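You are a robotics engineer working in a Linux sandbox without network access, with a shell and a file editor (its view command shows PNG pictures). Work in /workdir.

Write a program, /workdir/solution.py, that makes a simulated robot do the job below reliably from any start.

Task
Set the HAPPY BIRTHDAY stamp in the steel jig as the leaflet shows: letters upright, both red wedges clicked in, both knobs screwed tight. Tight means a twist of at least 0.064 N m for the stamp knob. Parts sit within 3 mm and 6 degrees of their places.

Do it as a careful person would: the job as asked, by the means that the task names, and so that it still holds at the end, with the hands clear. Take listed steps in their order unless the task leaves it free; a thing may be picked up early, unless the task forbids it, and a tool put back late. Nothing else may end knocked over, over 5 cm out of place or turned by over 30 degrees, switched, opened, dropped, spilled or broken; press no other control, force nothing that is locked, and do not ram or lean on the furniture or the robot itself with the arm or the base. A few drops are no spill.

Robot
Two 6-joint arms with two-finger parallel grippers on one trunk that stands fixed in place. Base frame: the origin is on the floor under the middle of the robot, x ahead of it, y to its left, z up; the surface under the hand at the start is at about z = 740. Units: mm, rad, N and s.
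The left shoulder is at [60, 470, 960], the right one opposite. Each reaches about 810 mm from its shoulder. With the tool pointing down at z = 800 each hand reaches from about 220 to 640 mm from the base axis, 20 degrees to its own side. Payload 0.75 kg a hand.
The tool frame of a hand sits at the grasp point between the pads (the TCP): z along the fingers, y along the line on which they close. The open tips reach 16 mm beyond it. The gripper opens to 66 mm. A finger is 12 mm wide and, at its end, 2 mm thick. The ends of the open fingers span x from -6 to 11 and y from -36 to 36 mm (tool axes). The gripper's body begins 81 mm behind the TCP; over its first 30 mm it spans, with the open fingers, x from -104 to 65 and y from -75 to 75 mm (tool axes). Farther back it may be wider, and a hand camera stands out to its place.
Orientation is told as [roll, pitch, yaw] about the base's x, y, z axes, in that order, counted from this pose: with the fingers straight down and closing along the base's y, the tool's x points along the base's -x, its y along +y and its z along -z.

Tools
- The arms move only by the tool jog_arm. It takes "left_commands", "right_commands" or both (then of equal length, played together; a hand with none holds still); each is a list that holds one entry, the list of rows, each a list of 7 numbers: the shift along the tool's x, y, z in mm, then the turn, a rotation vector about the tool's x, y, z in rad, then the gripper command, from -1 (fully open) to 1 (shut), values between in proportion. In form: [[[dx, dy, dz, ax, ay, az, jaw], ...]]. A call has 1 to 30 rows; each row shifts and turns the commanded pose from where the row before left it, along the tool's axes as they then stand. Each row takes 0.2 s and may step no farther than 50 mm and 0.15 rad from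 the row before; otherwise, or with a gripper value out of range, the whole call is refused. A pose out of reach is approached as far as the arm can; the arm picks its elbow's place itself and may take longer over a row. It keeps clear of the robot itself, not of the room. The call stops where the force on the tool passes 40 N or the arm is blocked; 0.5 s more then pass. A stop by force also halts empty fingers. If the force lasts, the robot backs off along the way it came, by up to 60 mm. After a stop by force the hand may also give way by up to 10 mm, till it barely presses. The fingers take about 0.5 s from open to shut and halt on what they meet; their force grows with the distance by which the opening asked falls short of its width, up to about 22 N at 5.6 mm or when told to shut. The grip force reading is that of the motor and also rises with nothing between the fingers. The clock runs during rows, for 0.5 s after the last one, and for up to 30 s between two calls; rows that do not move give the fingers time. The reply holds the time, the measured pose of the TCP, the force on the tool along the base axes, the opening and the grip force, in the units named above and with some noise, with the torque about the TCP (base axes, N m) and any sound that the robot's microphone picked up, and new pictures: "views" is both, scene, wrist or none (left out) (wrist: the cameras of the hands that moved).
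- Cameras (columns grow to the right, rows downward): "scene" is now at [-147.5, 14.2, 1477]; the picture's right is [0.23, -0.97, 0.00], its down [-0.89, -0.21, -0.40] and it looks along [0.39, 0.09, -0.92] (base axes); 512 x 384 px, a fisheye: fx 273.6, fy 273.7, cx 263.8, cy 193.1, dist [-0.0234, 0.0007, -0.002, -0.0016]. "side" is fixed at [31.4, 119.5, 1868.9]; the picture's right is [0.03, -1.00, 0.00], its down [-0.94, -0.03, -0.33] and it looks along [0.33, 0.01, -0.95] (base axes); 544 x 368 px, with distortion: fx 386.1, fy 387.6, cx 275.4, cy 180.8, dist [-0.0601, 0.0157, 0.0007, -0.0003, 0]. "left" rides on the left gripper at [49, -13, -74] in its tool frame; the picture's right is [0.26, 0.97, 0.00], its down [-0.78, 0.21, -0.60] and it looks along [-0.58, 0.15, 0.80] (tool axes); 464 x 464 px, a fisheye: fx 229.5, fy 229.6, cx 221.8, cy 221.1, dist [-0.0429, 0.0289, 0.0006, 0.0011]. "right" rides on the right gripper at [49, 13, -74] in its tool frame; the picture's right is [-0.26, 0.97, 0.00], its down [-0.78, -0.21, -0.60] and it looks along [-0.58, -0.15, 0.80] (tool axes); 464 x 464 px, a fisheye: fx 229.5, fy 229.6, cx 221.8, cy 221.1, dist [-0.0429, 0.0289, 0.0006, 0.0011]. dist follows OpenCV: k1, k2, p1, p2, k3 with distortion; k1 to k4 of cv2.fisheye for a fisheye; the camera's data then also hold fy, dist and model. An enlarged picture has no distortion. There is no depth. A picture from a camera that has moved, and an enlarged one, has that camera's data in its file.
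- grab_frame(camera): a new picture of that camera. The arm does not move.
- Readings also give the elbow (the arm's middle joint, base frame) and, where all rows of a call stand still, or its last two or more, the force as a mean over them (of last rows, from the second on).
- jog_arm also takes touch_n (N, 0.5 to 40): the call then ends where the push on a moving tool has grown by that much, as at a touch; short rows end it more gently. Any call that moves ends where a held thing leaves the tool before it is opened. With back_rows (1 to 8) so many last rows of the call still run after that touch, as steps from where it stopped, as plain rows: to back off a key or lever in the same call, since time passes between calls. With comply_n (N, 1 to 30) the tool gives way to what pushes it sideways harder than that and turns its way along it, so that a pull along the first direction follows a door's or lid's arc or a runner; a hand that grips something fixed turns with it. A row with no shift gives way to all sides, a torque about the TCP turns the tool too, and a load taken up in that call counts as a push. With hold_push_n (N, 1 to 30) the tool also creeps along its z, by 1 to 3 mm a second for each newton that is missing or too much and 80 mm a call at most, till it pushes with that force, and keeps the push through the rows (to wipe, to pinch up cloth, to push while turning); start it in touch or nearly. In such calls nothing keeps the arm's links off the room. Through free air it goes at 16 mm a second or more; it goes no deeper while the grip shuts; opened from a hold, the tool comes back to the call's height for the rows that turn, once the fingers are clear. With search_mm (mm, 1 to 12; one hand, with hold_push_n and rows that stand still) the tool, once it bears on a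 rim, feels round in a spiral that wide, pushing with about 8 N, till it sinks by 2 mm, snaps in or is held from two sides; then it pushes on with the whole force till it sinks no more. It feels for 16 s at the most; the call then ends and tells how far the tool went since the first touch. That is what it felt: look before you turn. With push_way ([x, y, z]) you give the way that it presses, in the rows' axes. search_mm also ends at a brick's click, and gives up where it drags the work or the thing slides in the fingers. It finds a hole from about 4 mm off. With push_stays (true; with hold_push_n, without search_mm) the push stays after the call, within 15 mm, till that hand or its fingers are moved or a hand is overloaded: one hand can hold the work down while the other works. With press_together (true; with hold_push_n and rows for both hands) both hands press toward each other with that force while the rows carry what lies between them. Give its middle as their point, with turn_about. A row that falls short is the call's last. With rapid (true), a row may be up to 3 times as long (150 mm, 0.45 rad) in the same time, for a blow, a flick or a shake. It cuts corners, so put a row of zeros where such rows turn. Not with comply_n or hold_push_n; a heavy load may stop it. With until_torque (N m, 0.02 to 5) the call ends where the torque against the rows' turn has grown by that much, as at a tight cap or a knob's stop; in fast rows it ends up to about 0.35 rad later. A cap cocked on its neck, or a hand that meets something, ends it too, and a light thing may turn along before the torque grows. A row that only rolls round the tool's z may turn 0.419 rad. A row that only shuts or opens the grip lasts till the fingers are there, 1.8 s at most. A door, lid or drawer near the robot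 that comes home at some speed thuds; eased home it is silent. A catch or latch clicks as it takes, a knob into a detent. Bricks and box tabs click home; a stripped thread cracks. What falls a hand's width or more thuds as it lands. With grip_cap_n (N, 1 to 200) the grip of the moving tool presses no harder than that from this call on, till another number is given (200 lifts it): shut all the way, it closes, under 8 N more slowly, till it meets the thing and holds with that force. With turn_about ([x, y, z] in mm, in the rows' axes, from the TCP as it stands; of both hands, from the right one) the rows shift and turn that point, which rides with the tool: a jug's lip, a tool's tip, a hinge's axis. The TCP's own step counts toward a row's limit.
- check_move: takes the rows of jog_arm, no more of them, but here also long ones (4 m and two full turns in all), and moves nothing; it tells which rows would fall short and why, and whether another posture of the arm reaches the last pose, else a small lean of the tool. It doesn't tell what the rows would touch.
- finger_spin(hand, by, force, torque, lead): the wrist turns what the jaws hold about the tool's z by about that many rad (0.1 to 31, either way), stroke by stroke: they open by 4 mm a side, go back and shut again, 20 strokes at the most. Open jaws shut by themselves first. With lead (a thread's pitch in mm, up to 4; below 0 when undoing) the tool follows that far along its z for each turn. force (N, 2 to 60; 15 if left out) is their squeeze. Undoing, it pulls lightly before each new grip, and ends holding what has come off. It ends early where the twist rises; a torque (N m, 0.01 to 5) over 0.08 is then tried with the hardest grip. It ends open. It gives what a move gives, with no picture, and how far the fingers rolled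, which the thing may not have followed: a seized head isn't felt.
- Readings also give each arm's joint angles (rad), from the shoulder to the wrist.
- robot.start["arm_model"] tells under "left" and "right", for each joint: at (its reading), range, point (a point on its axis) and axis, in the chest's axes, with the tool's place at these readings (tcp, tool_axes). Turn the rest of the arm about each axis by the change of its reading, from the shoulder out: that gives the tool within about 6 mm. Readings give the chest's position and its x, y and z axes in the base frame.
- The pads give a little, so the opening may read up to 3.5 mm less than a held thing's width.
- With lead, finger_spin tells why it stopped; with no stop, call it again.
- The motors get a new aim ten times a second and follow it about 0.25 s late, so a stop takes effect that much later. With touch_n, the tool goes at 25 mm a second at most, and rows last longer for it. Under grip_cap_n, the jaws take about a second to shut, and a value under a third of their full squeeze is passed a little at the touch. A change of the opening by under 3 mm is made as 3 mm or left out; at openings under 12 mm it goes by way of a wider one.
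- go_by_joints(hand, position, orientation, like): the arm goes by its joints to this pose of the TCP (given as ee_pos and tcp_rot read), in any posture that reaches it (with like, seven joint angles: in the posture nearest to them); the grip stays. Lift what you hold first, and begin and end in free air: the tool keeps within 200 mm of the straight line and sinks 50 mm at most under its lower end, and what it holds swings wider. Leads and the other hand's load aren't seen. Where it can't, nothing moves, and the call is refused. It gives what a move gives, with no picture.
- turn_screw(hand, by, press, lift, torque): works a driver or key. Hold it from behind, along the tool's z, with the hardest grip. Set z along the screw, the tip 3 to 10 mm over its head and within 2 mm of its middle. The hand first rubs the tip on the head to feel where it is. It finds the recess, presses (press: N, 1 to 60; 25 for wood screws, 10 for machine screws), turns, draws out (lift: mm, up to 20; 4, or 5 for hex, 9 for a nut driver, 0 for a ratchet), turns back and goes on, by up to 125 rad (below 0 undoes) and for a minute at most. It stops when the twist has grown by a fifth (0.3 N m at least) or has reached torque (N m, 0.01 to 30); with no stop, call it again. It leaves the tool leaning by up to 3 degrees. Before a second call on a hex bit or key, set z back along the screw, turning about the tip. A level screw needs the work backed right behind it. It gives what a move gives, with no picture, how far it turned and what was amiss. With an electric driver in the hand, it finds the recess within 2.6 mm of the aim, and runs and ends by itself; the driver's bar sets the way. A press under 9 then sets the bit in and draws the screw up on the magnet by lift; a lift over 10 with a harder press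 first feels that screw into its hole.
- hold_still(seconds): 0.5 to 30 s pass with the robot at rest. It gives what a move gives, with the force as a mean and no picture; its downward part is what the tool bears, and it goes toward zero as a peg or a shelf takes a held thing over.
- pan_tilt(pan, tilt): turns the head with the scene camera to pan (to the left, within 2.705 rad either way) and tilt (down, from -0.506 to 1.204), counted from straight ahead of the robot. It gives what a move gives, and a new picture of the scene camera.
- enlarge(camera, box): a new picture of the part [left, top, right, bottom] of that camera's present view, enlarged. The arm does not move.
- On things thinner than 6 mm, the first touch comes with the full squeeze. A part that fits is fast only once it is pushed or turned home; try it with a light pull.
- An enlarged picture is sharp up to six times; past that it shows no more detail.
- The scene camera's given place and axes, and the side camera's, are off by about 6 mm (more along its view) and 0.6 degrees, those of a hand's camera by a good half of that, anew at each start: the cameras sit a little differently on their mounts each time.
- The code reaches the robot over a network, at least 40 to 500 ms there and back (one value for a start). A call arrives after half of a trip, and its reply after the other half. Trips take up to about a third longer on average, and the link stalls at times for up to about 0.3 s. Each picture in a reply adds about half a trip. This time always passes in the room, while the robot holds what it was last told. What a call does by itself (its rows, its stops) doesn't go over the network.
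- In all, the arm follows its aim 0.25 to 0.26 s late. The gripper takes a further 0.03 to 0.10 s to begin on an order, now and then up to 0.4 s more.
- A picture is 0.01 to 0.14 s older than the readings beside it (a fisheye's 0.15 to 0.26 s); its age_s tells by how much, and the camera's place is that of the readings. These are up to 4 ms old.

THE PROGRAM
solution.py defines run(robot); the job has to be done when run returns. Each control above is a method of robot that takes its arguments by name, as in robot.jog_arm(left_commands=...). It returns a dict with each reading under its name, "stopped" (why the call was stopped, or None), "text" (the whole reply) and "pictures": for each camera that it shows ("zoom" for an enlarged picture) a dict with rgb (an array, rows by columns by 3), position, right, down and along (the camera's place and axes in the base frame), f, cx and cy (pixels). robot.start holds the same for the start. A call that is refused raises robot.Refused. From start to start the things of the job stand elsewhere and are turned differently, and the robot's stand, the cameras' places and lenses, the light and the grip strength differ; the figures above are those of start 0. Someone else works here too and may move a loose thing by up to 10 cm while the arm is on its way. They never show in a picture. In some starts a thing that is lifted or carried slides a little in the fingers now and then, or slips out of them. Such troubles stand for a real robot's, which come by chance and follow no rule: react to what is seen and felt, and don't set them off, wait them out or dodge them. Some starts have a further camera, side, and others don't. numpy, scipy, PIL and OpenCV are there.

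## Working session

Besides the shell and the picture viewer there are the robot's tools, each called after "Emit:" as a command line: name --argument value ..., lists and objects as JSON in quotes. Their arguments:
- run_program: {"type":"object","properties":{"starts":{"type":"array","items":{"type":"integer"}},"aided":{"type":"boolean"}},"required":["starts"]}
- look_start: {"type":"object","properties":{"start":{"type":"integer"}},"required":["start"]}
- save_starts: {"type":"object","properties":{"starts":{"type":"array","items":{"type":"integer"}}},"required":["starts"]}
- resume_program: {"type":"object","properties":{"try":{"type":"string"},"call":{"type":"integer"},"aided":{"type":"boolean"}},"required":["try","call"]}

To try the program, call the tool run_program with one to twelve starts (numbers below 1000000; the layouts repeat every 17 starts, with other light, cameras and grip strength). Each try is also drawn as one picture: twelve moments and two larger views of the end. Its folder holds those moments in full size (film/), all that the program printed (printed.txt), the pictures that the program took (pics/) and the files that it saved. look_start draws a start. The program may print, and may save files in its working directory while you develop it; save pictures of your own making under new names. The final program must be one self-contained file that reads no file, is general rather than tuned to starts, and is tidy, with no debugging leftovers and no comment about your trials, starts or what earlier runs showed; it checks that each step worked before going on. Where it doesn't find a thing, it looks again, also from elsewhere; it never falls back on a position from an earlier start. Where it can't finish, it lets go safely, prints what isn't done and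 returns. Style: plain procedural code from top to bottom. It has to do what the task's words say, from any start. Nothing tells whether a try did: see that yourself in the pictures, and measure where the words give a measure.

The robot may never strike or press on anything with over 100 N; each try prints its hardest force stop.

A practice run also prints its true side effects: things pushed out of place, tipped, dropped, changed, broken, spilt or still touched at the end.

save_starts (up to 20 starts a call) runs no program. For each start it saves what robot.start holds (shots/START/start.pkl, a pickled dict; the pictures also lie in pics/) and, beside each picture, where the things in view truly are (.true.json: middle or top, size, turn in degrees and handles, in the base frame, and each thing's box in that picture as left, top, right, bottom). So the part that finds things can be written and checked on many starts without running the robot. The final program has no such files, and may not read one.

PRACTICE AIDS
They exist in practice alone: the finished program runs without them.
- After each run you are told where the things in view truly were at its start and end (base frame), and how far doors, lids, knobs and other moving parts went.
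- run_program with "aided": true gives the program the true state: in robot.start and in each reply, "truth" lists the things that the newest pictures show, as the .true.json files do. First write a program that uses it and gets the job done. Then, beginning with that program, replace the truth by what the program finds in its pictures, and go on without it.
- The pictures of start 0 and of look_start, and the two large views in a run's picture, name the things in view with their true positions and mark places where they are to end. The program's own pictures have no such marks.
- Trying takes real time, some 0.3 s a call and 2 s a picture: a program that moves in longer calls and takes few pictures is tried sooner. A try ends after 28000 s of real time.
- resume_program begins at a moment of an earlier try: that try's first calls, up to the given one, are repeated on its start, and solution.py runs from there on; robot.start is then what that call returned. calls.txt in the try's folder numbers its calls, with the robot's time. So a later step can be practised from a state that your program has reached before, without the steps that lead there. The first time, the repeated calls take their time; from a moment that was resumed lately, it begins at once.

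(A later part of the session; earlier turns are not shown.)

View /workdir/runs/047_start257/film.png

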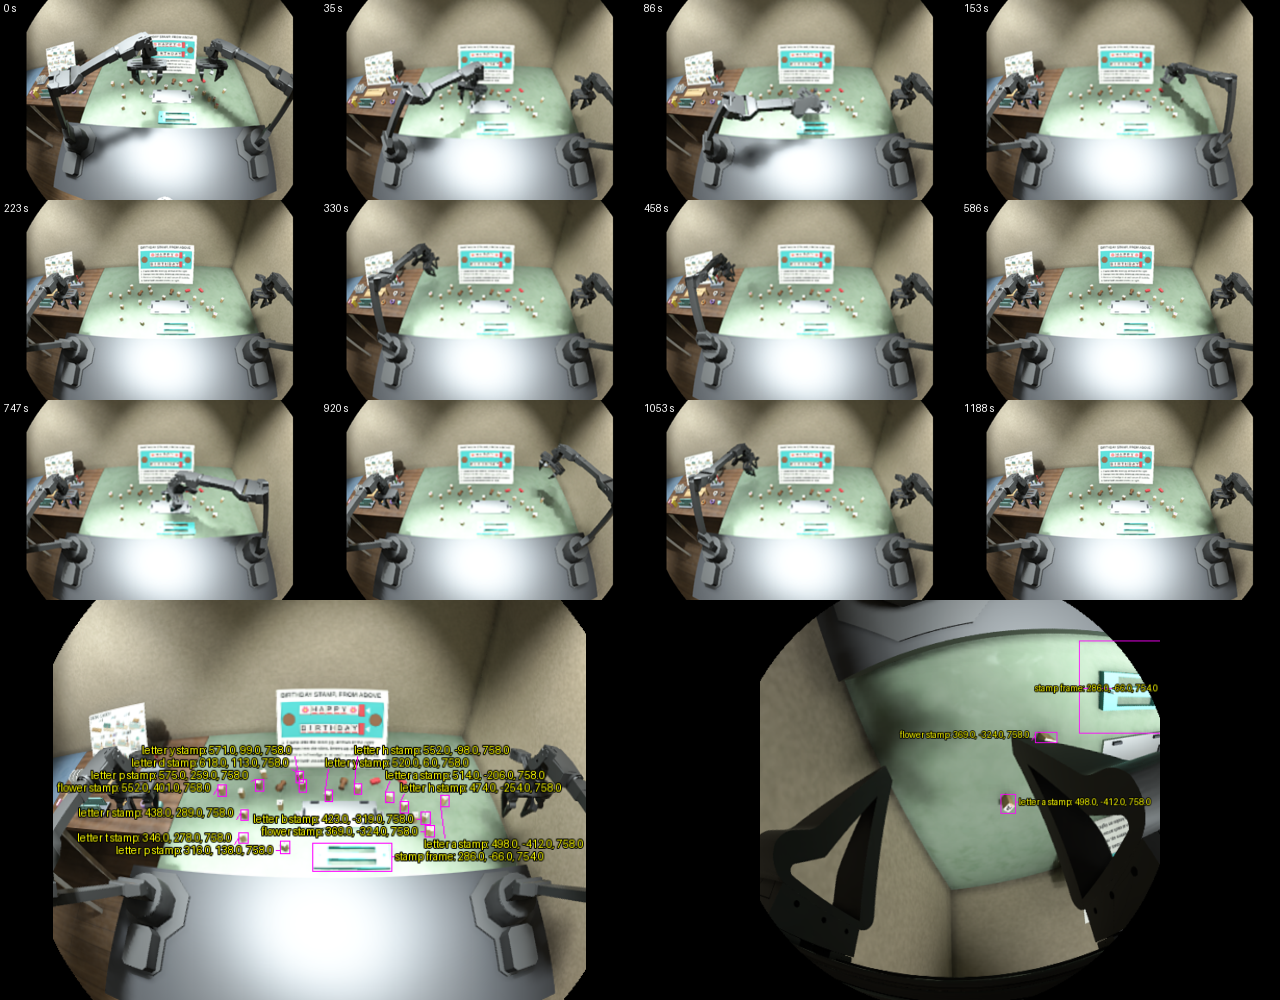

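```bash
cd /workdir && cat src/p1_geometry.py src/p2_models.py src/p3_fit.py
```

```text
"""Sets the HAPPY BIRTHDAY stamp in its steel jig, in the order that the leaflet gives.

The head camera finds the parts, and the stamps serve as landmarks for calibrating cameras and joints.
Each part is measured again by a hand camera before it is gripped, while it is held and once it is placed.
Units are mm, rad, N and s. A pose is a 4 x 4 matrix in the base frame unless it is said otherwise.
"""
import itertools
from collections import Counter

import cv2
import numpy as np
from numpy.linalg import inv, norm
from scipy import ndimage
from scipy.optimize import least_squares
from scipy.spatial import ConvexHull
from scipy.spatial.transform import Rotation


class Record:
    """A bundle of named values."""

    def __init__(self, **values):
        vars(self).update(values)


class Trouble(Exception):
    """A step has not worked."""


# ---------------------------------------------------------------- poses and cameras

X, Y, Z = np.eye(3)
DEG = np.pi / 180
TABLE = 740.0


def rigid(shift=(0, 0, 0), turn=(0, 0, 0)):
    """The pose with this origin and rotation vector; arrays of them give arrays of poses."""
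    shift, turn = np.broadcast_arrays(np.asarray(shift, float), np.asarray(turn, float))
    pose = np.zeros(shift.shape[:-1] + (4, 4))
    if turn.size:
        pose[..., :3, :3] = Rotation.from_rotvec(turn.reshape(-1, 3).copy()).as_matrix().reshape(turn.shape + (3,))
    pose[..., :3, 3] = shift
    pose[..., 3, 3] = 1
    return pose


def about(axis, angle):
    return rigid(turn=np.multiply.outer(angle, axis))


def origin(pose):
    return pose[..., :3, 3]


def turn_of(pose):
    return Rotation.from_matrix(pose[..., :3, :3]).as_rotvec()


def heading(pose):
    return np.arctan2(pose[1, 0], pose[0, 0])


def sits_at(pose, place, slack, degrees=5.0):
    """Whether a pose is within a slack along each axis, and within some degrees, of a place."""
    error = inv(place) @ pose
    return (np.abs(origin(error)) < slack).all(-1) & (np.einsum('...ii', error) > 2 + 2 * np.cos(degrees * DEG))


def carry(pose, points):
    """Points given in a pose's own axes, in the axes that the pose is given in."""
    points = np.asarray(points, float)
    moved = points @ np.swapaxes(pose[..., :3, :3], -1, -2)
    return moved + (origin(pose) if points.ndim == 1 else origin(pose)[..., None, :])


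def unit(vectors):
    return vectors / (norm(vectors, axis=-1, keepdims=True) + 1e-12)


def view_of(picture):
    """A picture of the robot's with its camera's nominal pose."""
    u, _, vt = np.linalg.svd(np.array([picture['right'], picture['down'], picture['along']], float).T)
    pose = rigid(picture['position'])
    pose[:3, :3] = u @ vt
    return Record(rgb=np.asarray(picture['rgb']), pose=pose,
                  focal=np.array([picture['f'], picture.get('fy', picture['f'])], float),
                  centre=np.array([picture['cx'], picture['cy']], float),
                  fisheye=picture['dist'] if picture.get('model') == 'fisheye' else None)


def project(view, points):
    local = (np.asarray(points, float) - origin(view.pose)) @ view.pose[:3, :3]
    if view.fisheye is None:
        return local[..., :2] / np.maximum(local[..., 2:], 1e-3) * view.focal + view.centre
    angle = np.arctan2(norm(local[..., :2], axis=-1, keepdims=True), local[..., 2:])
    radius = angle * np.polyval([*view.fisheye[::-1], 1], angle ** 2)
    return unit(local[..., :2]) * radius * view.focal + view.centre


def rays(view, pixels):
    """The directions in which a view without distortion sees these pixels."""
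    flat = (np.asarray(pixels, float) - view.centre) / view.focal
    return np.concatenate([flat, np.ones_like(flat[..., :1])], -1) @ view.pose[:3, :3].T


def on_level(view, pixels, height):
    way = rays(view, pixels)
    return origin(view.pose) + way * (height - view.pose[2, 3]) / way[..., 2:]


def in_picture(view, pixels, border):
    size = np.array(view.rgb.shape[1::-1])
    return ((pixels >= border) & (pixels <= size - 1 - border)).all(-1)


def sample(image, pixels):
    pixels = pixels.astype(np.float32)
    return cv2.remap(image, pixels[..., 0], pixels[..., 1], cv2.INTER_LINEAR, borderMode=cv2.BORDER_REPLICATE)


# ---------------------------------------------------------------- the arms' kinematics

UPPER_ARM, FOREARM, HAND = np.array([59.55, 0, 300]), 300.0, 199.8
SIDES = {'left': 1, 'right': -1}
DOWN = np.diag([-1.0, 1, -1, 1])


def links(arm, joints):
    """The poses of upper arm, forearm and tool at these joint angles."""
    q = np.moveaxis(np.asarray(joints, float), -1, 0)
    upper = rigid(arm.shoulder, np.multiply.outer(q[0], Z)) @ about(Y, q[1])
    fore = upper @ rigid(UPPER_ARM, np.multiply.outer(q[2], Y))
    wrist = fore @ rigid(FOREARM * Z, np.multiply.outer(q[3], Z)) @ about(Y, q[4])
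    return upper, fore, wrist @ rigid(HAND * Z, np.multiply.outer(q[5], Z))


def tool_at(arm, joints):
    return links(arm, joints)[2]


def joints_for(arm, tool, nearest=False):
    """The joint angles, elbow up and wrist bent down, for poses of the tool; out of reach, nan or else the nearest."""
    wrist = origin(tool) - HAND * tool[..., :3, 2] - arm.shoulder
    upper, lean = norm(UPPER_ARM), np.arctan2(UPPER_ARM[0], UPPER_ARM[2])
    cosine = ((wrist ** 2).sum(-1) - upper ** 2 - FOREARM ** 2) / (2 * upper * FOREARM)
    bend = np.arccos(np.clip(cosine, -1, 1))
    waist = np.arctan2(wrist[..., 1], wrist[..., 0])
    slope = np.arctan2(norm(wrist[..., :2], axis=-1), wrist[..., 2])
    shoulder = slope - np.arctan2(FOREARM * np.sin(bend), upper + FOREARM * np.cos(bend)) - lean
    rest = about(Y, -shoulder - bend - lean) @ about(Z, -waist) @ tool
    joints = np.stack([waist, shoulder, bend + lean, np.arctan2(rest[..., 1, 2], rest[..., 0, 2]),
                       np.arccos(np.clip(rest[..., 2, 2], -1, 1)),
                       np.arctan2(rest[..., 2, 1], -rest[..., 2, 0])], -1)
    return joints if nearest else np.where((np.abs(cosine) <= 1)[..., None], joints, np.nan)


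# ---------------------------------------------------------------- the parts' shapes

def block(xs, ys, zs):
    return np.array(list(itertools.product(xs, ys, zs)), float)


def turned(profile, x=0.0, sides=32):
    """The corners of a solid of revolution about z, from its (height, radius) pairs."""
    angles = (np.arange(sides) + 0.5) * 2 * np.pi / sides
    return np.array([(x + r * np.cos(a), r * np.sin(a), z) for z, r in profile for a in angles])


def patch(xs, ys, z):
    return np.array([(xs[0], ys[0], z), (xs[1], ys[0], z), (xs[1], ys[1], z), (xs[0], ys[1], z)], float)


def faces_of(solid):
    return np.unique(ConvexHull(solid).equations.round(5), axis=0)


def shape_of(solids, marks=(), spacing=1.5, bevel=0.15):
    """A part's model from convex solids and polygons painted on it.

    It holds points along the outer edges, each with the edge's direction and the normals of its two faces.
    The edges show a little inside the solids' own, by the bevel.
    """
    faces = [faces_of(solid) for solid in solids]
    edges = []
    for solid, planes in zip(solids, faces):
        on = np.abs(solid @ planes[:, :3].T + planes[:, 3]) < 0.01
        for i, j in zip(*np.nonzero(np.triu(on.T.astype(int) @ on == 2, 1))):
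            edges.append((*solid[on[:, i] & on[:, j]], planes[i, :3], planes[j, :3]))
    for mark in marks:
        normal = unit(np.cross(mark[1] - mark[0], mark[2] - mark[1]))
        edges += [(a, b, normal, normal) for a, b in zip(mark, np.roll(mark, 1, 0))]
    rows = []
    for a, b, first, second in edges:
        count = max(1, int(norm(b - a) / spacing))
        rows += [(a + (b - a) * (k + 0.5) / count, unit(b - a), first, second) for k in range(count)]
    points, ways, first, second = np.array(rows).transpose(1, 0, 2)
    fold = (first * second).sum(1)
    buried = np.zeros(len(points), bool)
    for own, other in ((first, second), (second, first)):
        probe = points + 0.4 * unit(other - fold[:, None] * own) - 0.03 * own
        for planes in faces:
            buried |= (probe @ planes[:, :3].T + planes[:, 3] < 0).all(1) & (fold < 0.9999)
    keep = ~buried
    points = points - bevel * (first + second) * ((fold < 0.9999) / (1 + fold))[:, None]
    faces = [planes + (0, 0, 0, bevel) for planes in faces]
    corners = np.vstack(solids)
    return Record(solids=solids, faces=faces, points=points[keep], ways=ways[keep], first=first[keep],
                  second=second[keep], sharp=((fold < 0.87) | (fold > 0.9999))[keep], corners=corners,
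                  middle=(corners.min(0) + corners.max(0)) / 2)


STAMP_HEIGHT, STAMP_DEPTH = 36.0, 20.0
FRAME_HEIGHT, SLOT_END, SLOT_MIDDLE, STUD_X, STUD_TOP = 16.0, 71.5, 21.0, 96.0, 28.0
JIG_HEIGHT = 8.0
RED_LINE = (-6.7, 6.7), (-8.9, -6.8)


def frame_shape():
    heights, along = (0, FRAME_HEIGHT), (-SLOT_END, SLOT_END)
    solids = [block(along, (-10.5, 10.5), heights)]
    marks = []
    for s in (-1, 1):
        solids += [block(along, (31.5 * s, 40 * s), heights), block((SLOT_END * s, 114 * s), (-40, 40), heights),
                   turned([(FRAME_HEIGHT, 3), (STUD_TOP - 0.8, 3), (STUD_TOP, 2.2)], STUD_X * s, 16)]
        y = SLOT_MIDDLE * s
        marks.append(np.array([(74, y, FRAME_HEIGHT), (83, y - 7, FRAME_HEIGHT), (83, y + 7, FRAME_HEIGHT)], float))
    return shape_of(solids, marks, 2.0)


def jig_shape():
    stop = np.vstack([block((-15, 15), (0, 8), (JIG_HEIGHT,)), block((-15, 15), (0,), (13,)),
                      block((-15, 15), (2.5, 8), (16,))])
    places = [rigid((x, 40.5, 0)) for x in (-85, 85)] + [rigid((114.6, 0, 0), -90 * DEG * Z)]
    stops = [carry(about(Z, a) @ place, stop) for a in (0, np.pi) for place in places]
    tabs = [block((127.5 * s, 148 * s), (-12, 12), (0, 4)) for s in (-1, 1)]
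    return shape_of(stops + tabs + [block((-127.5, 127.5), (-53.2, 53.2), (0, JIG_HEIGHT))], spacing=2.0)


def wedge_shape():
    """Upright, with the origin on the floor of the slot that it sits in."""
    body = np.vstack([block((-4.5, 4.5), (-9.75, 9.75), (0.4,)), block((-6.55, 6.55), (-9.75, 9.75), (10, 38))])
    return shape_of([body] + [block((-6.55, 6.55), (9.75 * s, 13.55 * s), (16.1, 18.9)) for s in (-1, 1)], spacing=1.0)


def knob_shape():
    """Upright, with the mouth of its hole at the origin."""
    hole = turned([(0, 3.3)], sides=12)[::-1]
    return shape_of([turned([(0, 10.5), (1, 11), (22, 8.5)]), turned([(22, 8.5), (29, 14), (41, 14), (46, 9)])],
                    [hole], 1.0, 0.0)


# A finger at its tip and at its root: its span in x, its span in y outward from the opening, and its z.
FINGER = ((-1.94, 7.55), (-14.7, 20.5)), ((-0.09, 2.8), (3.45, 15.2)), (16.23, -20.2)
FINGERTIP = np.array([2.8, 0, 14.8])


def resting(shape, turn):
    """The pose, turned like another, in which a shape touches the level z = 0 with its middle over the origin."""
    turn = rigid(-origin(turn)) @ turn
    return rigid(-carry(turn, shape.middle) * (1, 1, 0) - carry(turn, shape.corners)[:, 2].min() * Z) @ turn


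def kind_of(name, shape, colour, rests, twins=(0,), grips=(), rounding=0.0):
    """A kind of part.

    Rests are the turns in which it can lie on a level, the steadiest first. Twins are the turns about its own z
    that change nothing. Grips are the (axis, point, width) at which the fingertips may close on it; they give the
    grasps, which are poses of the tool in the part's axes.
    """
    rests = [resting(shape, rigid(turn=turn)) for turn in rests]
    boxes = [(rigid((s.min(0) + s.max(0)) / 2), np.ptp(s, axis=0) / 2, rounding) for s in shape.solids]
    leans = about(Z, np.array([0, np.pi]))[:, None] @ about(Y, np.arange(0, 360, 5) * DEG) @ rigid(-FINGERTIP)
    grasps = [(rigid(point, np.cross(Y, axis) * np.pi / 2) @ lean, width)
              for axis, point, width in grips for lean in leans.reshape(-1, 4, 4)]
    return Record(name=name, shape=shape, colour=colour, rests=rests, twins=about(Z, np.array(twins) * DEG),
                  grasps=np.array([grasp for grasp, _ in grasps]), widths=np.array([width for _, width in grasps]),
                  boxes=boxes, radius=norm(shape.corners - shape.middle, axis=1).max())


def stamp_kind(length, marks, twins):
    wood = block((-length / 2, length / 2), (-10, 10), (3, STAMP_HEIGHT))
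    rubber = block((1 - length / 2, length / 2 - 1), (-9, 9), (0, 3))
    shape = shape_of([wood, rubber], marks, 1.0)
    grips = [(axis, (0, 0, z), width) for z in (23, 14, 30) for axis, width in ((Y, STAMP_DEPTH), (X, length))]
    return kind_of('stamp', shape, 'tan', [0 * X, 90 * DEG * Y, 90 * DEG * X, np.pi * X], twins, grips)


LETTER_STAMP = stamp_kind(16.0, [patch(*RED_LINE, STAMP_HEIGHT)], (0,))
FLOWER_STAMP = stamp_kind(24.0, [], (0, 180))
STAMPS = [LETTER_STAMP, FLOWER_STAMP]
FRAME = kind_of('frame', frame_shape(), 'teal', [0 * X], (0,), [(Y, (x, 0, 7), 21.0) for x in (0, -15, 15)])
WEDGE = kind_of('wedge', wedge_shape(), 'red', [90 * DEG * Y, 180 * DEG * X], (0, 180),
                [(Y, (0, 0, 28), 19.5), (Y, (0, 0, 8), 19.5), (Z, (0, 0, 19), 37.6)])
KNOB = kind_of('knob', knob_shape(), 'brown', [86 * DEG * Y, 0 * X, 180 * DEG * X], range(0, 360, 15),
               [(Y, (0, 0, 35), 28.0), (Z, (0, 0, 23), 46.0)], 8.0)
JIG = kind_of('jig', jig_shape(), 'grey', [0 * X], (0, 180))
FINISHED = kind_of('finished', shape_of([block((-114, 114), (-40, 40), (0, 38)),
                                         block((-110, 110), (-14, 14), (38, 62))]), 'teal', [0 * X])
DRAWING = kind_of('drawing', shape_of([block((-194, 194), (117, 257), (-0.1, 0))], (), 8.0, 0.0), 'teal', [0 * X])
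DRAWING.rests = [rigid(-94 * Y, 60 * DEG * X)]
LEAFLET = kind_of('leaflet', shape_of([block((-211, 211), (0, 305), (-40, 0))], spacing=8.0), 'grey', [0 * X])


# ---------------------------------------------------------------- fitting a shape to a picture's edges

def hidden_by(faces, eye, points, margin):
    """Which points lie behind a convex solid, grown by a margin, as seen from the eye."""
    near = faces[:, :3] @ eye + faces[:, 3] - margin
    far = points @ faces[:, :3].T + faces[:, 3] - margin
    crossing = near / (near - far + 1e-12)
    enter = np.where((near > 0) & (far <= 0), crossing, 0).max(1)
    leave = np.where((near <= 0) & (far > 0), crossing, 1).min(1)
    return (enter < leave) & ~((near > 0) & (far > 0)).any(1)


def edges_in_view(view, shape, pose, screens):
    """Which of a shape's edge points a view shows. Screens are the (faces, pose, margin) of other solids."""
    eye = carry(inv(pose), origin(view.pose))
    first, second = (((eye - shape.points) * normal).sum(1) > 0 for normal in (shape.first, shape.second))
    shown = (first != second) | (first & second & shape.sharp)
    shown = np.flatnonzero(shown & in_picture(view, project(view, carry(pose, shape.points)), 5))
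    for faces, place, margin in [(faces, pose, -0.15) for faces in shape.faces] + screens:
        eye, points = carry(inv(place), origin(view.pose)), carry(inv(place) @ pose, shape.points[shown])
        shown = shown[~hidden_by(faces, eye, points, margin)]
    return shown


def edges_across(view, pixels, normals, reach):
    """The picture's edges along each normal: their offsets in pixels, and how clear each is, from 0 to 1."""
    steps = np.arange(-reach - 4, reach + 5)
    along = normals[:, ::-1] * (1, -1)
    grid = (pixels[:, None, None] + steps[:, None, None] * normals[:, None, None]
            + np.arange(-3, 4)[:, None] * along[:, None, None])
    strip = sample(view.rgb, grid.reshape(len(pixels), -1, 2)).reshape(len(pixels), len(steps), -1, 3)
    strip = strip.mean(2, dtype=np.float32)
    level = ndimage.uniform_filter1d(strip, 7, axis=1) + 10
    slope = ndimage.gaussian_filter1d(strip, 1.0, axis=1, order=1)
    grey = level / level.sum(2, keepdims=True) * slope.sum(2, keepdims=True)
    size = norm(grey, axis=2) + 2.5 * norm(slope - grey, axis=2)
    before, after = np.roll(size, 1, 1), np.roll(size, -1, 1)
    crisp = size - (np.roll(size, 3, 1) + np.roll(size, -3, 1)) / 2
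    contrast = np.maximum(crisp - 1.5 * np.median(size), 0) / level.mean(2)
    clear = np.where((size > before) & (size >= after), contrast / (contrast + 0.04), 0)
    offsets = steps + np.clip(0.5 * (before - after) / (before - 2 * size + after - 1e-9), -0.5, 0.5)
    return offsets[:, 4:-4], clear[:, 4:-4]


GUESSES = np.vstack([np.zeros(6), np.random.default_rng(0).normal(size=(2500, 6))])


def fit(views, shape, pose, spread, axes=None, screens=()):
    """Fit a shape's pose to the edges in some views.

    Spread is how far the given pose may be off: three shifts and three turns in degrees, in the base's axes or in
    those of the pose `axes`. Returns the pose and the share of its edges that were found.
    """
    pivot = rigid(carry(pose, shape.middle))
    if axes is not None:
        pivot[:3, :3] = axes[:3, :3]
    local = inv(pivot) @ pose
    spread = np.asarray(spread, float) * np.repeat([1, DEG], 3)

    def posed(x):
        return pivot @ rigid((x * spread)[..., :3], (x * spread)[..., 3:]) @ local

    def edges_near(x, reach):
        """The edges near the outline at x, and how far each unit of x moves the outline across them."""
        poses, outlines = posed(x + np.vstack([np.zeros(6), 0.01 * np.eye(6)])), []
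        for view in views:
            shown = edges_in_view(view, shape, poses[0], list(screens))
            shown = shown[::1 + len(shown) // 500]
            if len(shown):
                pixels = project(view, carry(poses, shape.points[shown]))
                ahead = project(view, carry(poses[0], shape.points[shown] + 0.01 * shape.ways[shown]))
                normals = unit(ahead - pixels[0])[:, ::-1] * (1, -1)
                outlines.append((view, pixels[0], normals, 100 * ((pixels[1:] - pixels[0]) * normals).sum(2).T))
        if sum(len(outline[1]) for outline in outlines) < 12:
            return None
        slopes = np.vstack([outline[3] for outline in outlines])
        scale = np.sqrt((slopes ** 2).sum(1).mean())
        reach = int(np.clip(reach * scale, 5, 90))
        offsets, clear = map(np.vstack, zip(*(edges_across(*outline[:3], reach) for outline in outlines)))
        return slopes, scale, reach, offsets, clear

    x = np.zeros(6)
    for width in (1.0, 0.35, 0.12):
        found = edges_near(x, 3 * width)
        if found is None:
            return pose, 0.0
        slopes, scale, reach, offsets, clear = found
        if width * scale < 1:
            break
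        blur = max(0.8, 0.2 * width * scale)
        score = np.minimum(ndimage.gaussian_filter1d(clear, blur, axis=1, mode='constant') * blur * 2.5, 1)
        columns = np.clip(np.rint(width * GUESSES @ slopes.T).astype(int) + reach, 0, 2 * reach)
        total = score[np.arange(len(score)), columns].mean(1) - 0.004 * ((x + width * GUESSES) ** 2).sum(1)
        x = x + width * GUESSES[total.argmax()]
    for blurs in ((3, 2, 2, 1.5), (1.5, 1, 1, 1)):
        slopes, _, _, offsets, clear = edges_near(x, 0) or found
        step, rows = np.zeros(6), np.arange(len(slopes))
        for blur in blurs:
            weights = clear * np.exp(-0.5 * ((offsets - (slopes @ step)[:, None]) / blur) ** 2)
            best = weights.argmax(1)
            weighted = slopes.T * weights[rows, best]
            step = np.linalg.solve(weighted @ slopes + np.eye(6), weighted @ offsets[rows, best] - x)
        x = x + step
    return posed(x), (weights[rows, best] > 0.15).mean()
```

```bash
cd /workdir && cat src/p5_survey.py src/pb_search.py
```

```text
# ---------------------------------------------------------------- the survey by the head camera

RESTING = (2, 2, 0.3, 0.1, 0.1, 5)


def thing_of(kind, pose):
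    return Record(kind=kind, pose=pose, sign=None, lead=0.0, set=False, doubtful=False, examined=False)


def middle_of(thing):
    return carry(thing.pose, thing.kind.shape.middle)


def upright(thing):
    return thing.pose[2, 2] > 0.95


def stitch(whole, tiles):
    """One view without distortion from pictures that one camera took from one place."""
    view = Record(pose=whole.pose, focal=np.array([1000.0, 1000.0]), centre=np.array([900.0, 520.0]), fisheye=None)
    points = origin(view.pose) + 1000 * rays(view, np.stack(np.meshgrid(np.arange(1800), np.arange(900)), -1))
    view.rgb = sample(whole.rgb, project(whole, points))
    depth = np.zeros(points.shape[:2])
    for tile in tiles:
        pixels = project(tile, points)
        inside = np.minimum(pixels, np.array(tile.rgb.shape[1::-1]) - 1 - pixels).min(-1)
        view.rgb[inside > depth] = sample(tile.rgb, pixels)[inside > depth]
        depth = np.maximum(depth, inside)
    return view


def level_grid(xs, ys, height):
    x, y = np.meshgrid(xs, ys, indexing='ij')
    return np.stack([x, y, np.full(x.shape, height)], -1)


def tints_of(rgb):
    """Red and blue against green, whatever the brightness."""
    level = np.log(rgb + 8.0)
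    return level[..., ::2] - level[..., 1:2]


def table_tint(views):
    tints = []
    for view in views:
        pixels = project(view, level_grid(range(300, 640, 10), range(-400, 400, 10), TABLE))
        tints.append(tints_of(sample(view.rgb, pixels))[in_picture(view, pixels, 60)])
    return np.median(np.vstack(tints), 0)


def colours_in(view):
    """Masks of the parts' colours, judged against the table's so that the cast of light and camera drops out."""
    smooth = cv2.GaussianBlur(view.rgb.astype(np.float32), (0, 0), 1)
    red, blue = np.moveaxis(tints_of(smooth) - view.tint, -1, 0)
    hue = np.arctan2(blue - 0.15, red - 0.11) / DEG
    warm = (red > 0.13) & (np.hypot(blue - 0.15, red - 0.11) > 0.15)
    bare, glare = np.hypot(red, blue) < 0.09, smooth[..., 1] > 245
    return {'table': bare, 'teal': red < -0.13, 'red': warm & (hue > -18), 'wood': warm & (hue < -18),
            'brown': warm & (hue < -18) & (hue > -53), 'tan': warm & (hue < -53),
            'grey': np.where(glare, smooth[..., 2] > 225, ~bare & ~warm & (red > 0)), 'glare': glare}


def blobs_in(mask, least):
    """The boxes (left, top, width, height) round a mask's larger blobs, the largest first."""
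    mask = cv2.morphologyEx(mask.astype(np.uint8), cv2.MORPH_OPEN, np.ones((3, 3), np.uint8))
    stats = cv2.connectedComponentsWithStats(mask)[2][1:]
    return [row[:4] for row in stats[np.argsort(-stats[:, 4])] if row[4] >= least]


def table_bounds(view):
    """The near right and the far left corner of the table top that the view shows."""
    grid = level_grid(np.arange(150, 1100, 4.0), np.arange(-850, 750, 4.0), TABLE)
    bare = sample(colours_in(view)['table'].astype(np.uint8), project(view, grid))
    rows, columns = (np.flatnonzero(bare.mean(axis) > 0.2) for axis in (1, 0))
    return grid[rows[0], columns[0], :2], grid[rows[-1], columns[-1], :2]


def silhouette(view, solids, pose, corner=(0, 0), size=None):
    mask = np.zeros(size or view.rgb.shape[:2], np.uint8)
    for solid in solids:
        pixels = np.rint(16 * np.clip(project(view, carry(pose, solid)) - corner, -1e4, 1e4)).astype(np.int32)
        cv2.fillConvexPoly(mask, cv2.convexHull(pixels), 1, shift=4)
    return mask


def best_match(view, evidence, blob, kinds, yaws, rests=None):
    """The kind and resting pose that explain most of the picture at a blob, and how well they agree with it.

    Evidence has one layer for the part's colour and one for a stamp's top: 1 for, -1 against, 0 where unknown.
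    """
    centre = blob[:2] + blob[2:] / 2
    best, most = (None, None, 0.0), 0.0
    for kind in kinds:
        for rest in kind.rests[:rests]:
            height = TABLE + carry(rest, kind.shape.middle)[2]
            spot = on_level(view, centre, height)
            half = int(kind.radius * view.focal[0] / ((spot - origin(view.pose)) @ view.pose[:3, 2])) + 8
            span = np.maximum(blob[2:] // 2, 10)
            areas = [cv2.getRectSubPix(layer, tuple(2 * (span + half) + 1), tuple(centre)) for layer in evidence]
            for pose in rigid(spot - (height - TABLE) * Z, np.multiply.outer(yaws, Z)) @ rest:
                window = centre - half, (2 * half + 1, 2 * half + 1)
                body = silhouette(view, kind.shape.solids, pose, *window).astype(np.float32)
                shows_top = kind.name == 'stamp' and carry(inv(pose), origin(view.pose))[2] > STAMP_HEIGHT
                top = silhouette(view, [kind.shape.solids[0][1::2]] * int(shows_top), pose, *window).astype(np.float32)
                scores = sum(cv2.matchTemplate(area, pattern, cv2.TM_CCORR)
                             for area, pattern in zip(areas, (body - top, top)) if pattern.any())
                _, score, _, at = cv2.minMaxLoc(scores)
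                if score > most:
                    shift = on_level(view, centre + at - span, height) - spot
                    best, most = (kind, rigid(shift) @ pose, score / body.sum()), score
    return best


def find_all(view, colours, free, kinds, least, step, most=99, legible=False):
    """The things of these kinds in the free part of a view, which is left smaller by them.

    With legible, only stamps that stand and can be read are taken.
    """
    found, tried = [], set()
    seeds = colours[kinds[0].colour]
    own = colours['wood'] if kinds[0].colour in ('tan', 'brown') else seeds
    votes = [np.where(own, 1, np.where(colours['glare'] | colours['teal'], 0, -1)),
             np.where(own | colours['table'], -1, 1)]
    while len(found) < most:
        blobs = [blob for blob in blobs_in(seeds & free, least) if tuple(blob) not in tried]
        if not blobs:
            break
        tried.add(tuple(blobs[0]))
        evidence = [np.where(free, layer, -0.2).astype(np.float32) for layer in votes]
        kind, pose, score = best_match(view, evidence, blobs[0], kinds, np.arange(0, 360, step) * DEG, legible or None)
        thing = thing_of(kind, pose)
        if score > 0.35 and (kind.name == 'stamp' and identify(view, thing, 8, 10) or not legible):
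            turns = range(0, 180, 30) if thing.sign == FLOWER else (0,)
            fits = [fit([view], thing.kind.shape, thing.pose @ about(Z, turn * DEG), RESTING) for turn in turns]
            thing.pose, share = max(fits, key=lambda result: result[1])
            if share > 0.4 or kind is not JIG:
                claim(view, free, thing)
                found.append(thing)
    return found


def claim(view, free, thing):
    free &= cv2.dilate(silhouette(view, thing.kind.shape.solids, thing.pose), np.ones((3, 3), np.uint8)) == 0


def identify(view, stamp, reach, step):
    """Read a stamp's top if the view shows it, and keep the reading if it is the clearest so far."""
    if unit(carry(inv(stamp.pose), origin(view.pose)) - STAMP_HEIGHT * Z)[2] < 0.25:
        return False
    sign, pose, match, lead = read_top(view, stamp.pose, reach, step)
    if match > 0.72 and lead * match > stamp.lead:
        stamp.sign, stamp.lead, stamp.pose = sign, lead * match, pose
        stamp.kind = FLOWER_STAMP if sign == FLOWER else LETTER_STAMP
    return match > 0.72


def find_leaflet(view, colours):
    """The leaflet, by the teal drawing on it."""
    teal = ndimage.binary_closing(ndimage.binary_opening(colours['teal'], iterations=2), iterations=5)
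    outlines = cv2.findContours(teal.astype(np.uint8), cv2.RETR_EXTERNAL, cv2.CHAIN_APPROX_SIMPLE)[0]
    for hull in sorted(map(cv2.convexHull, outlines), key=cv2.contourArea)[:-3:-1]:
        evidence = cv2.fillConvexPoly(np.full(teal.shape, -1, np.float32), hull, 1)
        _, pose, score = best_match(view, [evidence], np.array(cv2.boundingRect(hull)), [DRAWING],
                                    np.arange(-120, -59, 3) * DEG)
        if score > 0.6:
            return thing_of(LEAFLET, fit([view], DRAWING.shape, pose, (6, 6, 1, 0.2, 0.2, 2))[0])
    raise Trouble('the leaflet is not found')


def survey(view, bounds, known):
    """All things that a view shows on the table, apart from those that are known."""
    colours, (low, high) = colours_in(view), bounds
    free = silhouette(view, [block(*zip(low + 3, high - 3), (TABLE,))], np.eye(4)) > 0
    kinds = [thing.kind for thing in known]
    things = [] if LEAFLET in kinds else [find_leaflet(view, colours)]
    for thing in known + things:
        if thing.kind not in (JIG, FRAME):
            claim(view, free, thing)
    if FRAME not in kinds:
        for frame in find_all(view, colours, free, [FRAME], 2000, 6, 1):
            arrows = carry(frame.pose, level_grid((-81, -80, -79, 79, 80, 81), (-22, -20, 20, 22), FRAME_HEIGHT))
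            shine = sample(view.rgb, project(view, arrows))[..., 0]
            if shine[:3].mean() > shine[3:].mean():
                frame.pose = frame.pose @ about(Z, np.pi)
            things.append(frame)
    things += find_all(view, colours, free, STAMPS, 80, 20, legible=True)
    things += find_all(view, colours, free, [WEDGE], 150, 12)
    things += find_all(view, colours, free, [KNOB], 150, 12)
    things += find_all(view, colours, free, STAMPS, 80, 20)
    if JIG not in kinds:
        for jig in find_all(view, colours, free, [JIG], 8000, 6, 1):
            jig.pose = jig.pose @ JIG.twins[int(jig.pose[1, 0] > 0)]
            things.append(jig)
    return things


# ---------------------------------------------------------------- keeping track of the parts

ROWS = {SLOT_MIDDLE: FLOWER + 'HAPPY' + FLOWER, -SLOT_MIDDLE: 'BIRTHDAY'}
PARTS = Counter([('stamp', sign) for row in ROWS.values() for sign in row]
                + [(name, None) for name in ('frame', 'wedge', 'wedge', 'knob', 'knob')])


def loose(cell):
    return [thing for thing in cell.things if not thing.set and thing.kind not in (JIG, LEAFLET)]


def lacking(cell):
    """The names of the parts, and of the spare stamps, that are not accounted for."""
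    wanted = PARTS + Counter(('stamp', sign) for sign in cell.homes)
    found = Counter((thing.kind.name, thing.sign) for thing in cell.things if not thing.doubtful)
    return {name for name, _ in wanted - found}


def near_jig(cell, thing, margin):
    """Whether a part comes within a margin of the jig, seen from above."""
    corners = carry(inv(cell.jig.pose) @ thing.pose, thing.kind.shape.corners)
    return thing.kind is not FRAME and (np.abs(corners[:, :2]) < (127 + margin, 53 + margin)).all(1).any()


def alike(thing, other):
    return thing.kind.name == other.kind.name and apart(thing, other) < thing.kind.radius / 2


def look_again(cell):
    """Survey the table with the head camera, keeping what the hands have found out about parts that lie as before.

    Returns the parts that are gone from their places, and those that are at new ones.
    """
    earlier = loose(cell)
    known = [thing for thing in cell.things if thing not in earlier]
    cell.things = known + survey(head_view(cell), cell.bounds, known)
    cell.jig = next((thing for thing in cell.things if thing.kind is JIG), None)
    if cell.jig is None:
        raise Trouble('the jig is not found')
    found, gone = loose(cell), []
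    for thing in found:
        thing.doubtful = near_jig(cell, thing, 0) or thing.kind in STAMPS and not (thing.sign and upright(thing))
    for old in earlier:
        same = [thing for thing in found if alike(old, thing)]
        if same:
            same[0].doubtful |= old.doubtful
            if old.examined:
                vars(same[0]).update(vars(old))
        elif old.doubtful and near_jig(cell, old, 0):
            cell.things.append(old)
        else:
            gone.append(old)
    return gone, [thing for thing in found if earlier and not any(alike(old, thing) for old in earlier)]


def scan(cell, spot):
    """The unknown things that a hand's camera shows round a spot on the table."""
    view = look_at(cell, spot, Z, 170, 150)
    for arm, side in itertools.product([arm for arm in cell.arms if not arm.parked], (-1, 1)):
        fingers = silhouette(view, finger_solids(side), arm.tool @ rigid(side * arm.width / 2 * Y))
        view.rgb = np.where(cv2.dilate(fingers, np.ones((15, 15), np.uint8))[..., None], 255, view.rgb)
    found = survey(view, np.clip([spot[:2] - 150, spot[:2] + 150], *cell.bounds), cell.things)
    for thing in found:
        thing.doubtful = True
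    return found


def unclaimed(cell, view, thing):
    """Where a view shows a part's colour, apart from the other parts that are known."""
    mask = colours_in(view)[{'frame': 'teal', 'wedge': 'red'}.get(thing.kind.name, 'wood')]
    for other in cell.things:
        if other is not thing and not other.doubtful and other.kind not in (JIG, FRAME, LEAFLET):
            claim(view, mask, other)
    return mask.astype(np.float32)


def pose_in(cell, views, thing):
    """The kind and pose of a part, however it lies, that best fit some views, and the merit of that fit.

    The merit is the share of its edges that are found. It is more if a stamp's top can be read, and less if the
    part's colour is lacking or it sinks into anything fixed.
    """
    middle, screens, fixed = middle_of(thing), screens_near(cell, thing), obstacles(cell, *loose(cell))
    masks = [unclaimed(cell, view, thing) for view in views]

    def coloured(layers, points):
        return np.mean([sample(layer, project(view, points)) for view, layer in zip(views, layers)], 0)

    def merit(kind, pose, share):
        sunk = -clearance(pose[None], load_balls(kind, np.eye(4)), fixed, 0)[0]
        inner = carry(pose, 0.6 * kind.shape.points + 0.4 * kind.shape.middle)[None]
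        legible = kind in STAMPS and any(identify(view, thing_of(kind, pose), 2, 90) for view in views)
        return share + 0.2 * legible - max(0.5 - coloured(masks, inner).mean(), 0) - 0.04 * max(sunk - 2, 0)

    if thing.kind is not FRAME:
        places = middle + level_grid(*[np.arange(-24, 25, 3)] * 2, 0).reshape(-1, 1, 3)
        places = places + np.multiply.outer(np.arange(-15, 37, 3), Z)
        blurred = [cv2.GaussianBlur(mask, (0, 0), 10 * view.focal[0] / norm(middle - origin(view.pose)))
                   for view, mask in zip(views, masks)]
        middle = places.reshape(-1, 3)[(coloured(blurred, places) - norm(places - middle, axis=2) / 600).argmax()]
    turns = rigid(middle, GUESSES[:150, 3:] * (0.08 if thing.kind is FRAME else 1.4)) @ rigid(-origin(thing.pose))
    yaws = rigid((*middle[:2], TABLE), np.multiply.outer(np.arange(0, 360, 20) * DEG, Z))
    trials = [(thing.kind, thing.pose)]
    for kind in STAMPS if thing.kind in STAMPS else [thing.kind]:
        trials += [(kind, pose) for pose in turns @ thing.pose @ rigid(-kind.shape.middle)]
        trials += [(kind, yaw @ rest) for yaw in yaws for rest in kind.rests]
    for spread, keep in ((4, 20), (3, 6), (1.5, 1)):
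        spread = np.repeat([spread, spread * 60 / thing.kind.radius], 3)
        fits = [(kind, *fit(views, kind.shape, pose, spread, None, screens)) for kind, pose, *_ in trials]
        trials = sorted(((*found[:2], merit(*found)) for found in fits), key=lambda trial: -trial[2])[:keep]
    return trials[0]


def read_stamp(cell, stamp, views):
    """Read a stamp that may have its top at either end. Unread, it is taken to have its top at the lower end."""
    stamp.sign, stamp.lead = None, 0.0
    for closer in (False, False, True, True):
        way = stamp.pose[:3, 2]
        if closer and way[2] > -0.5:
            views = [look_at(cell, carry(stamp.pose, STAMP_HEIGHT * Z), way + 0.7 * Z, 70, 35)]
        if any([identify(view, stamp, 2, 90) for view in views]):
            return
        stamp.pose = end_for_end(stamp)
    if stamp.pose[2, 2] > 0:
        stamp.pose = end_for_end(stamp)


def examine(cell, thing):
    """Look closely at a part from two sides, and strike it off if it is not there. A stamp on its face is turned up."""
    for _ in range(3):
        side = cell.random.uniform(0, 2 * np.pi)
        views = [look_at(cell, middle_of(thing), carry(about(Z, side + turn), (0.55, 0, 1)), 50 + thing.kind.radius,
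                         thing.kind.radius + 30) for turn in (0, np.pi)]
        thing.kind, thing.pose, merit = pose_in(cell, views, thing)
        twice = any(apart(thing, other) < 8 for other in cell.things if other is not thing and not other.doubtful
                    and other.kind.name == thing.kind.name)
        if merit < 0.5 or twice:
            return cell.things.remove(thing)
        thing.doubtful, thing.examined = False, True
        if thing.kind in STAMPS:
            read_stamp(cell, thing, views)
        if thing.sign or thing.kind not in STAMPS:
            return
        thing.doubtful = True
        put_down(cell, *bring(cell, [thing]))


def take_stock(cell):
    """Account for all parts, by the head camera and then by the hands'. What has fallen on the jig is taken off."""
    gone, new = look_again(cell)
    for thing in new if lacking(cell) else ():
        thing.doubtful = True
    spots = [(*middle_of(thing)[:2], TABLE) for thing in new + gone + [cell.jig]]
    spots += list(level_grid((330, 600), range(-480, 500, 240), TABLE).reshape(-1, 3))
    while lacking(cell):
        unsure = [thing for thing in loose(cell) if thing.kind.name in lacking(cell) and not thing.examined
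                  and (thing.doubtful or not spots)]
        if unsure:
            examine(cell, min(unsure, key=lambda thing: thing.lead))
        elif spots:
            cell.things += scan(cell, np.array(spots.pop(0)))
        else:
            break
    cell.things = [thing for thing in cell.things if not (thing.doubtful and near_jig(cell, thing, 0))]
    for thing in loose(cell):
        if thing.sign and ('stamp', thing.sign) not in PARTS and upright(thing):
            cell.homes.setdefault(thing.sign, thing.pose)
        if near_jig(cell, thing, -1):
            put_down(cell, *bring(cell, [thing]))
    cell.unsure = False


def find(cell, name, sign=None):
    """The loose parts of this name and sign."""
    if cell.unsure:
        take_stock(cell)
    parts = [thing for thing in loose(cell) if (thing.kind.name, thing.sign) == (name, sign) and not thing.doubtful]
    if not parts:
        raise Trouble(f'no {name} {sign} is found' if sign else f'no {name} is found')
    return parts
```

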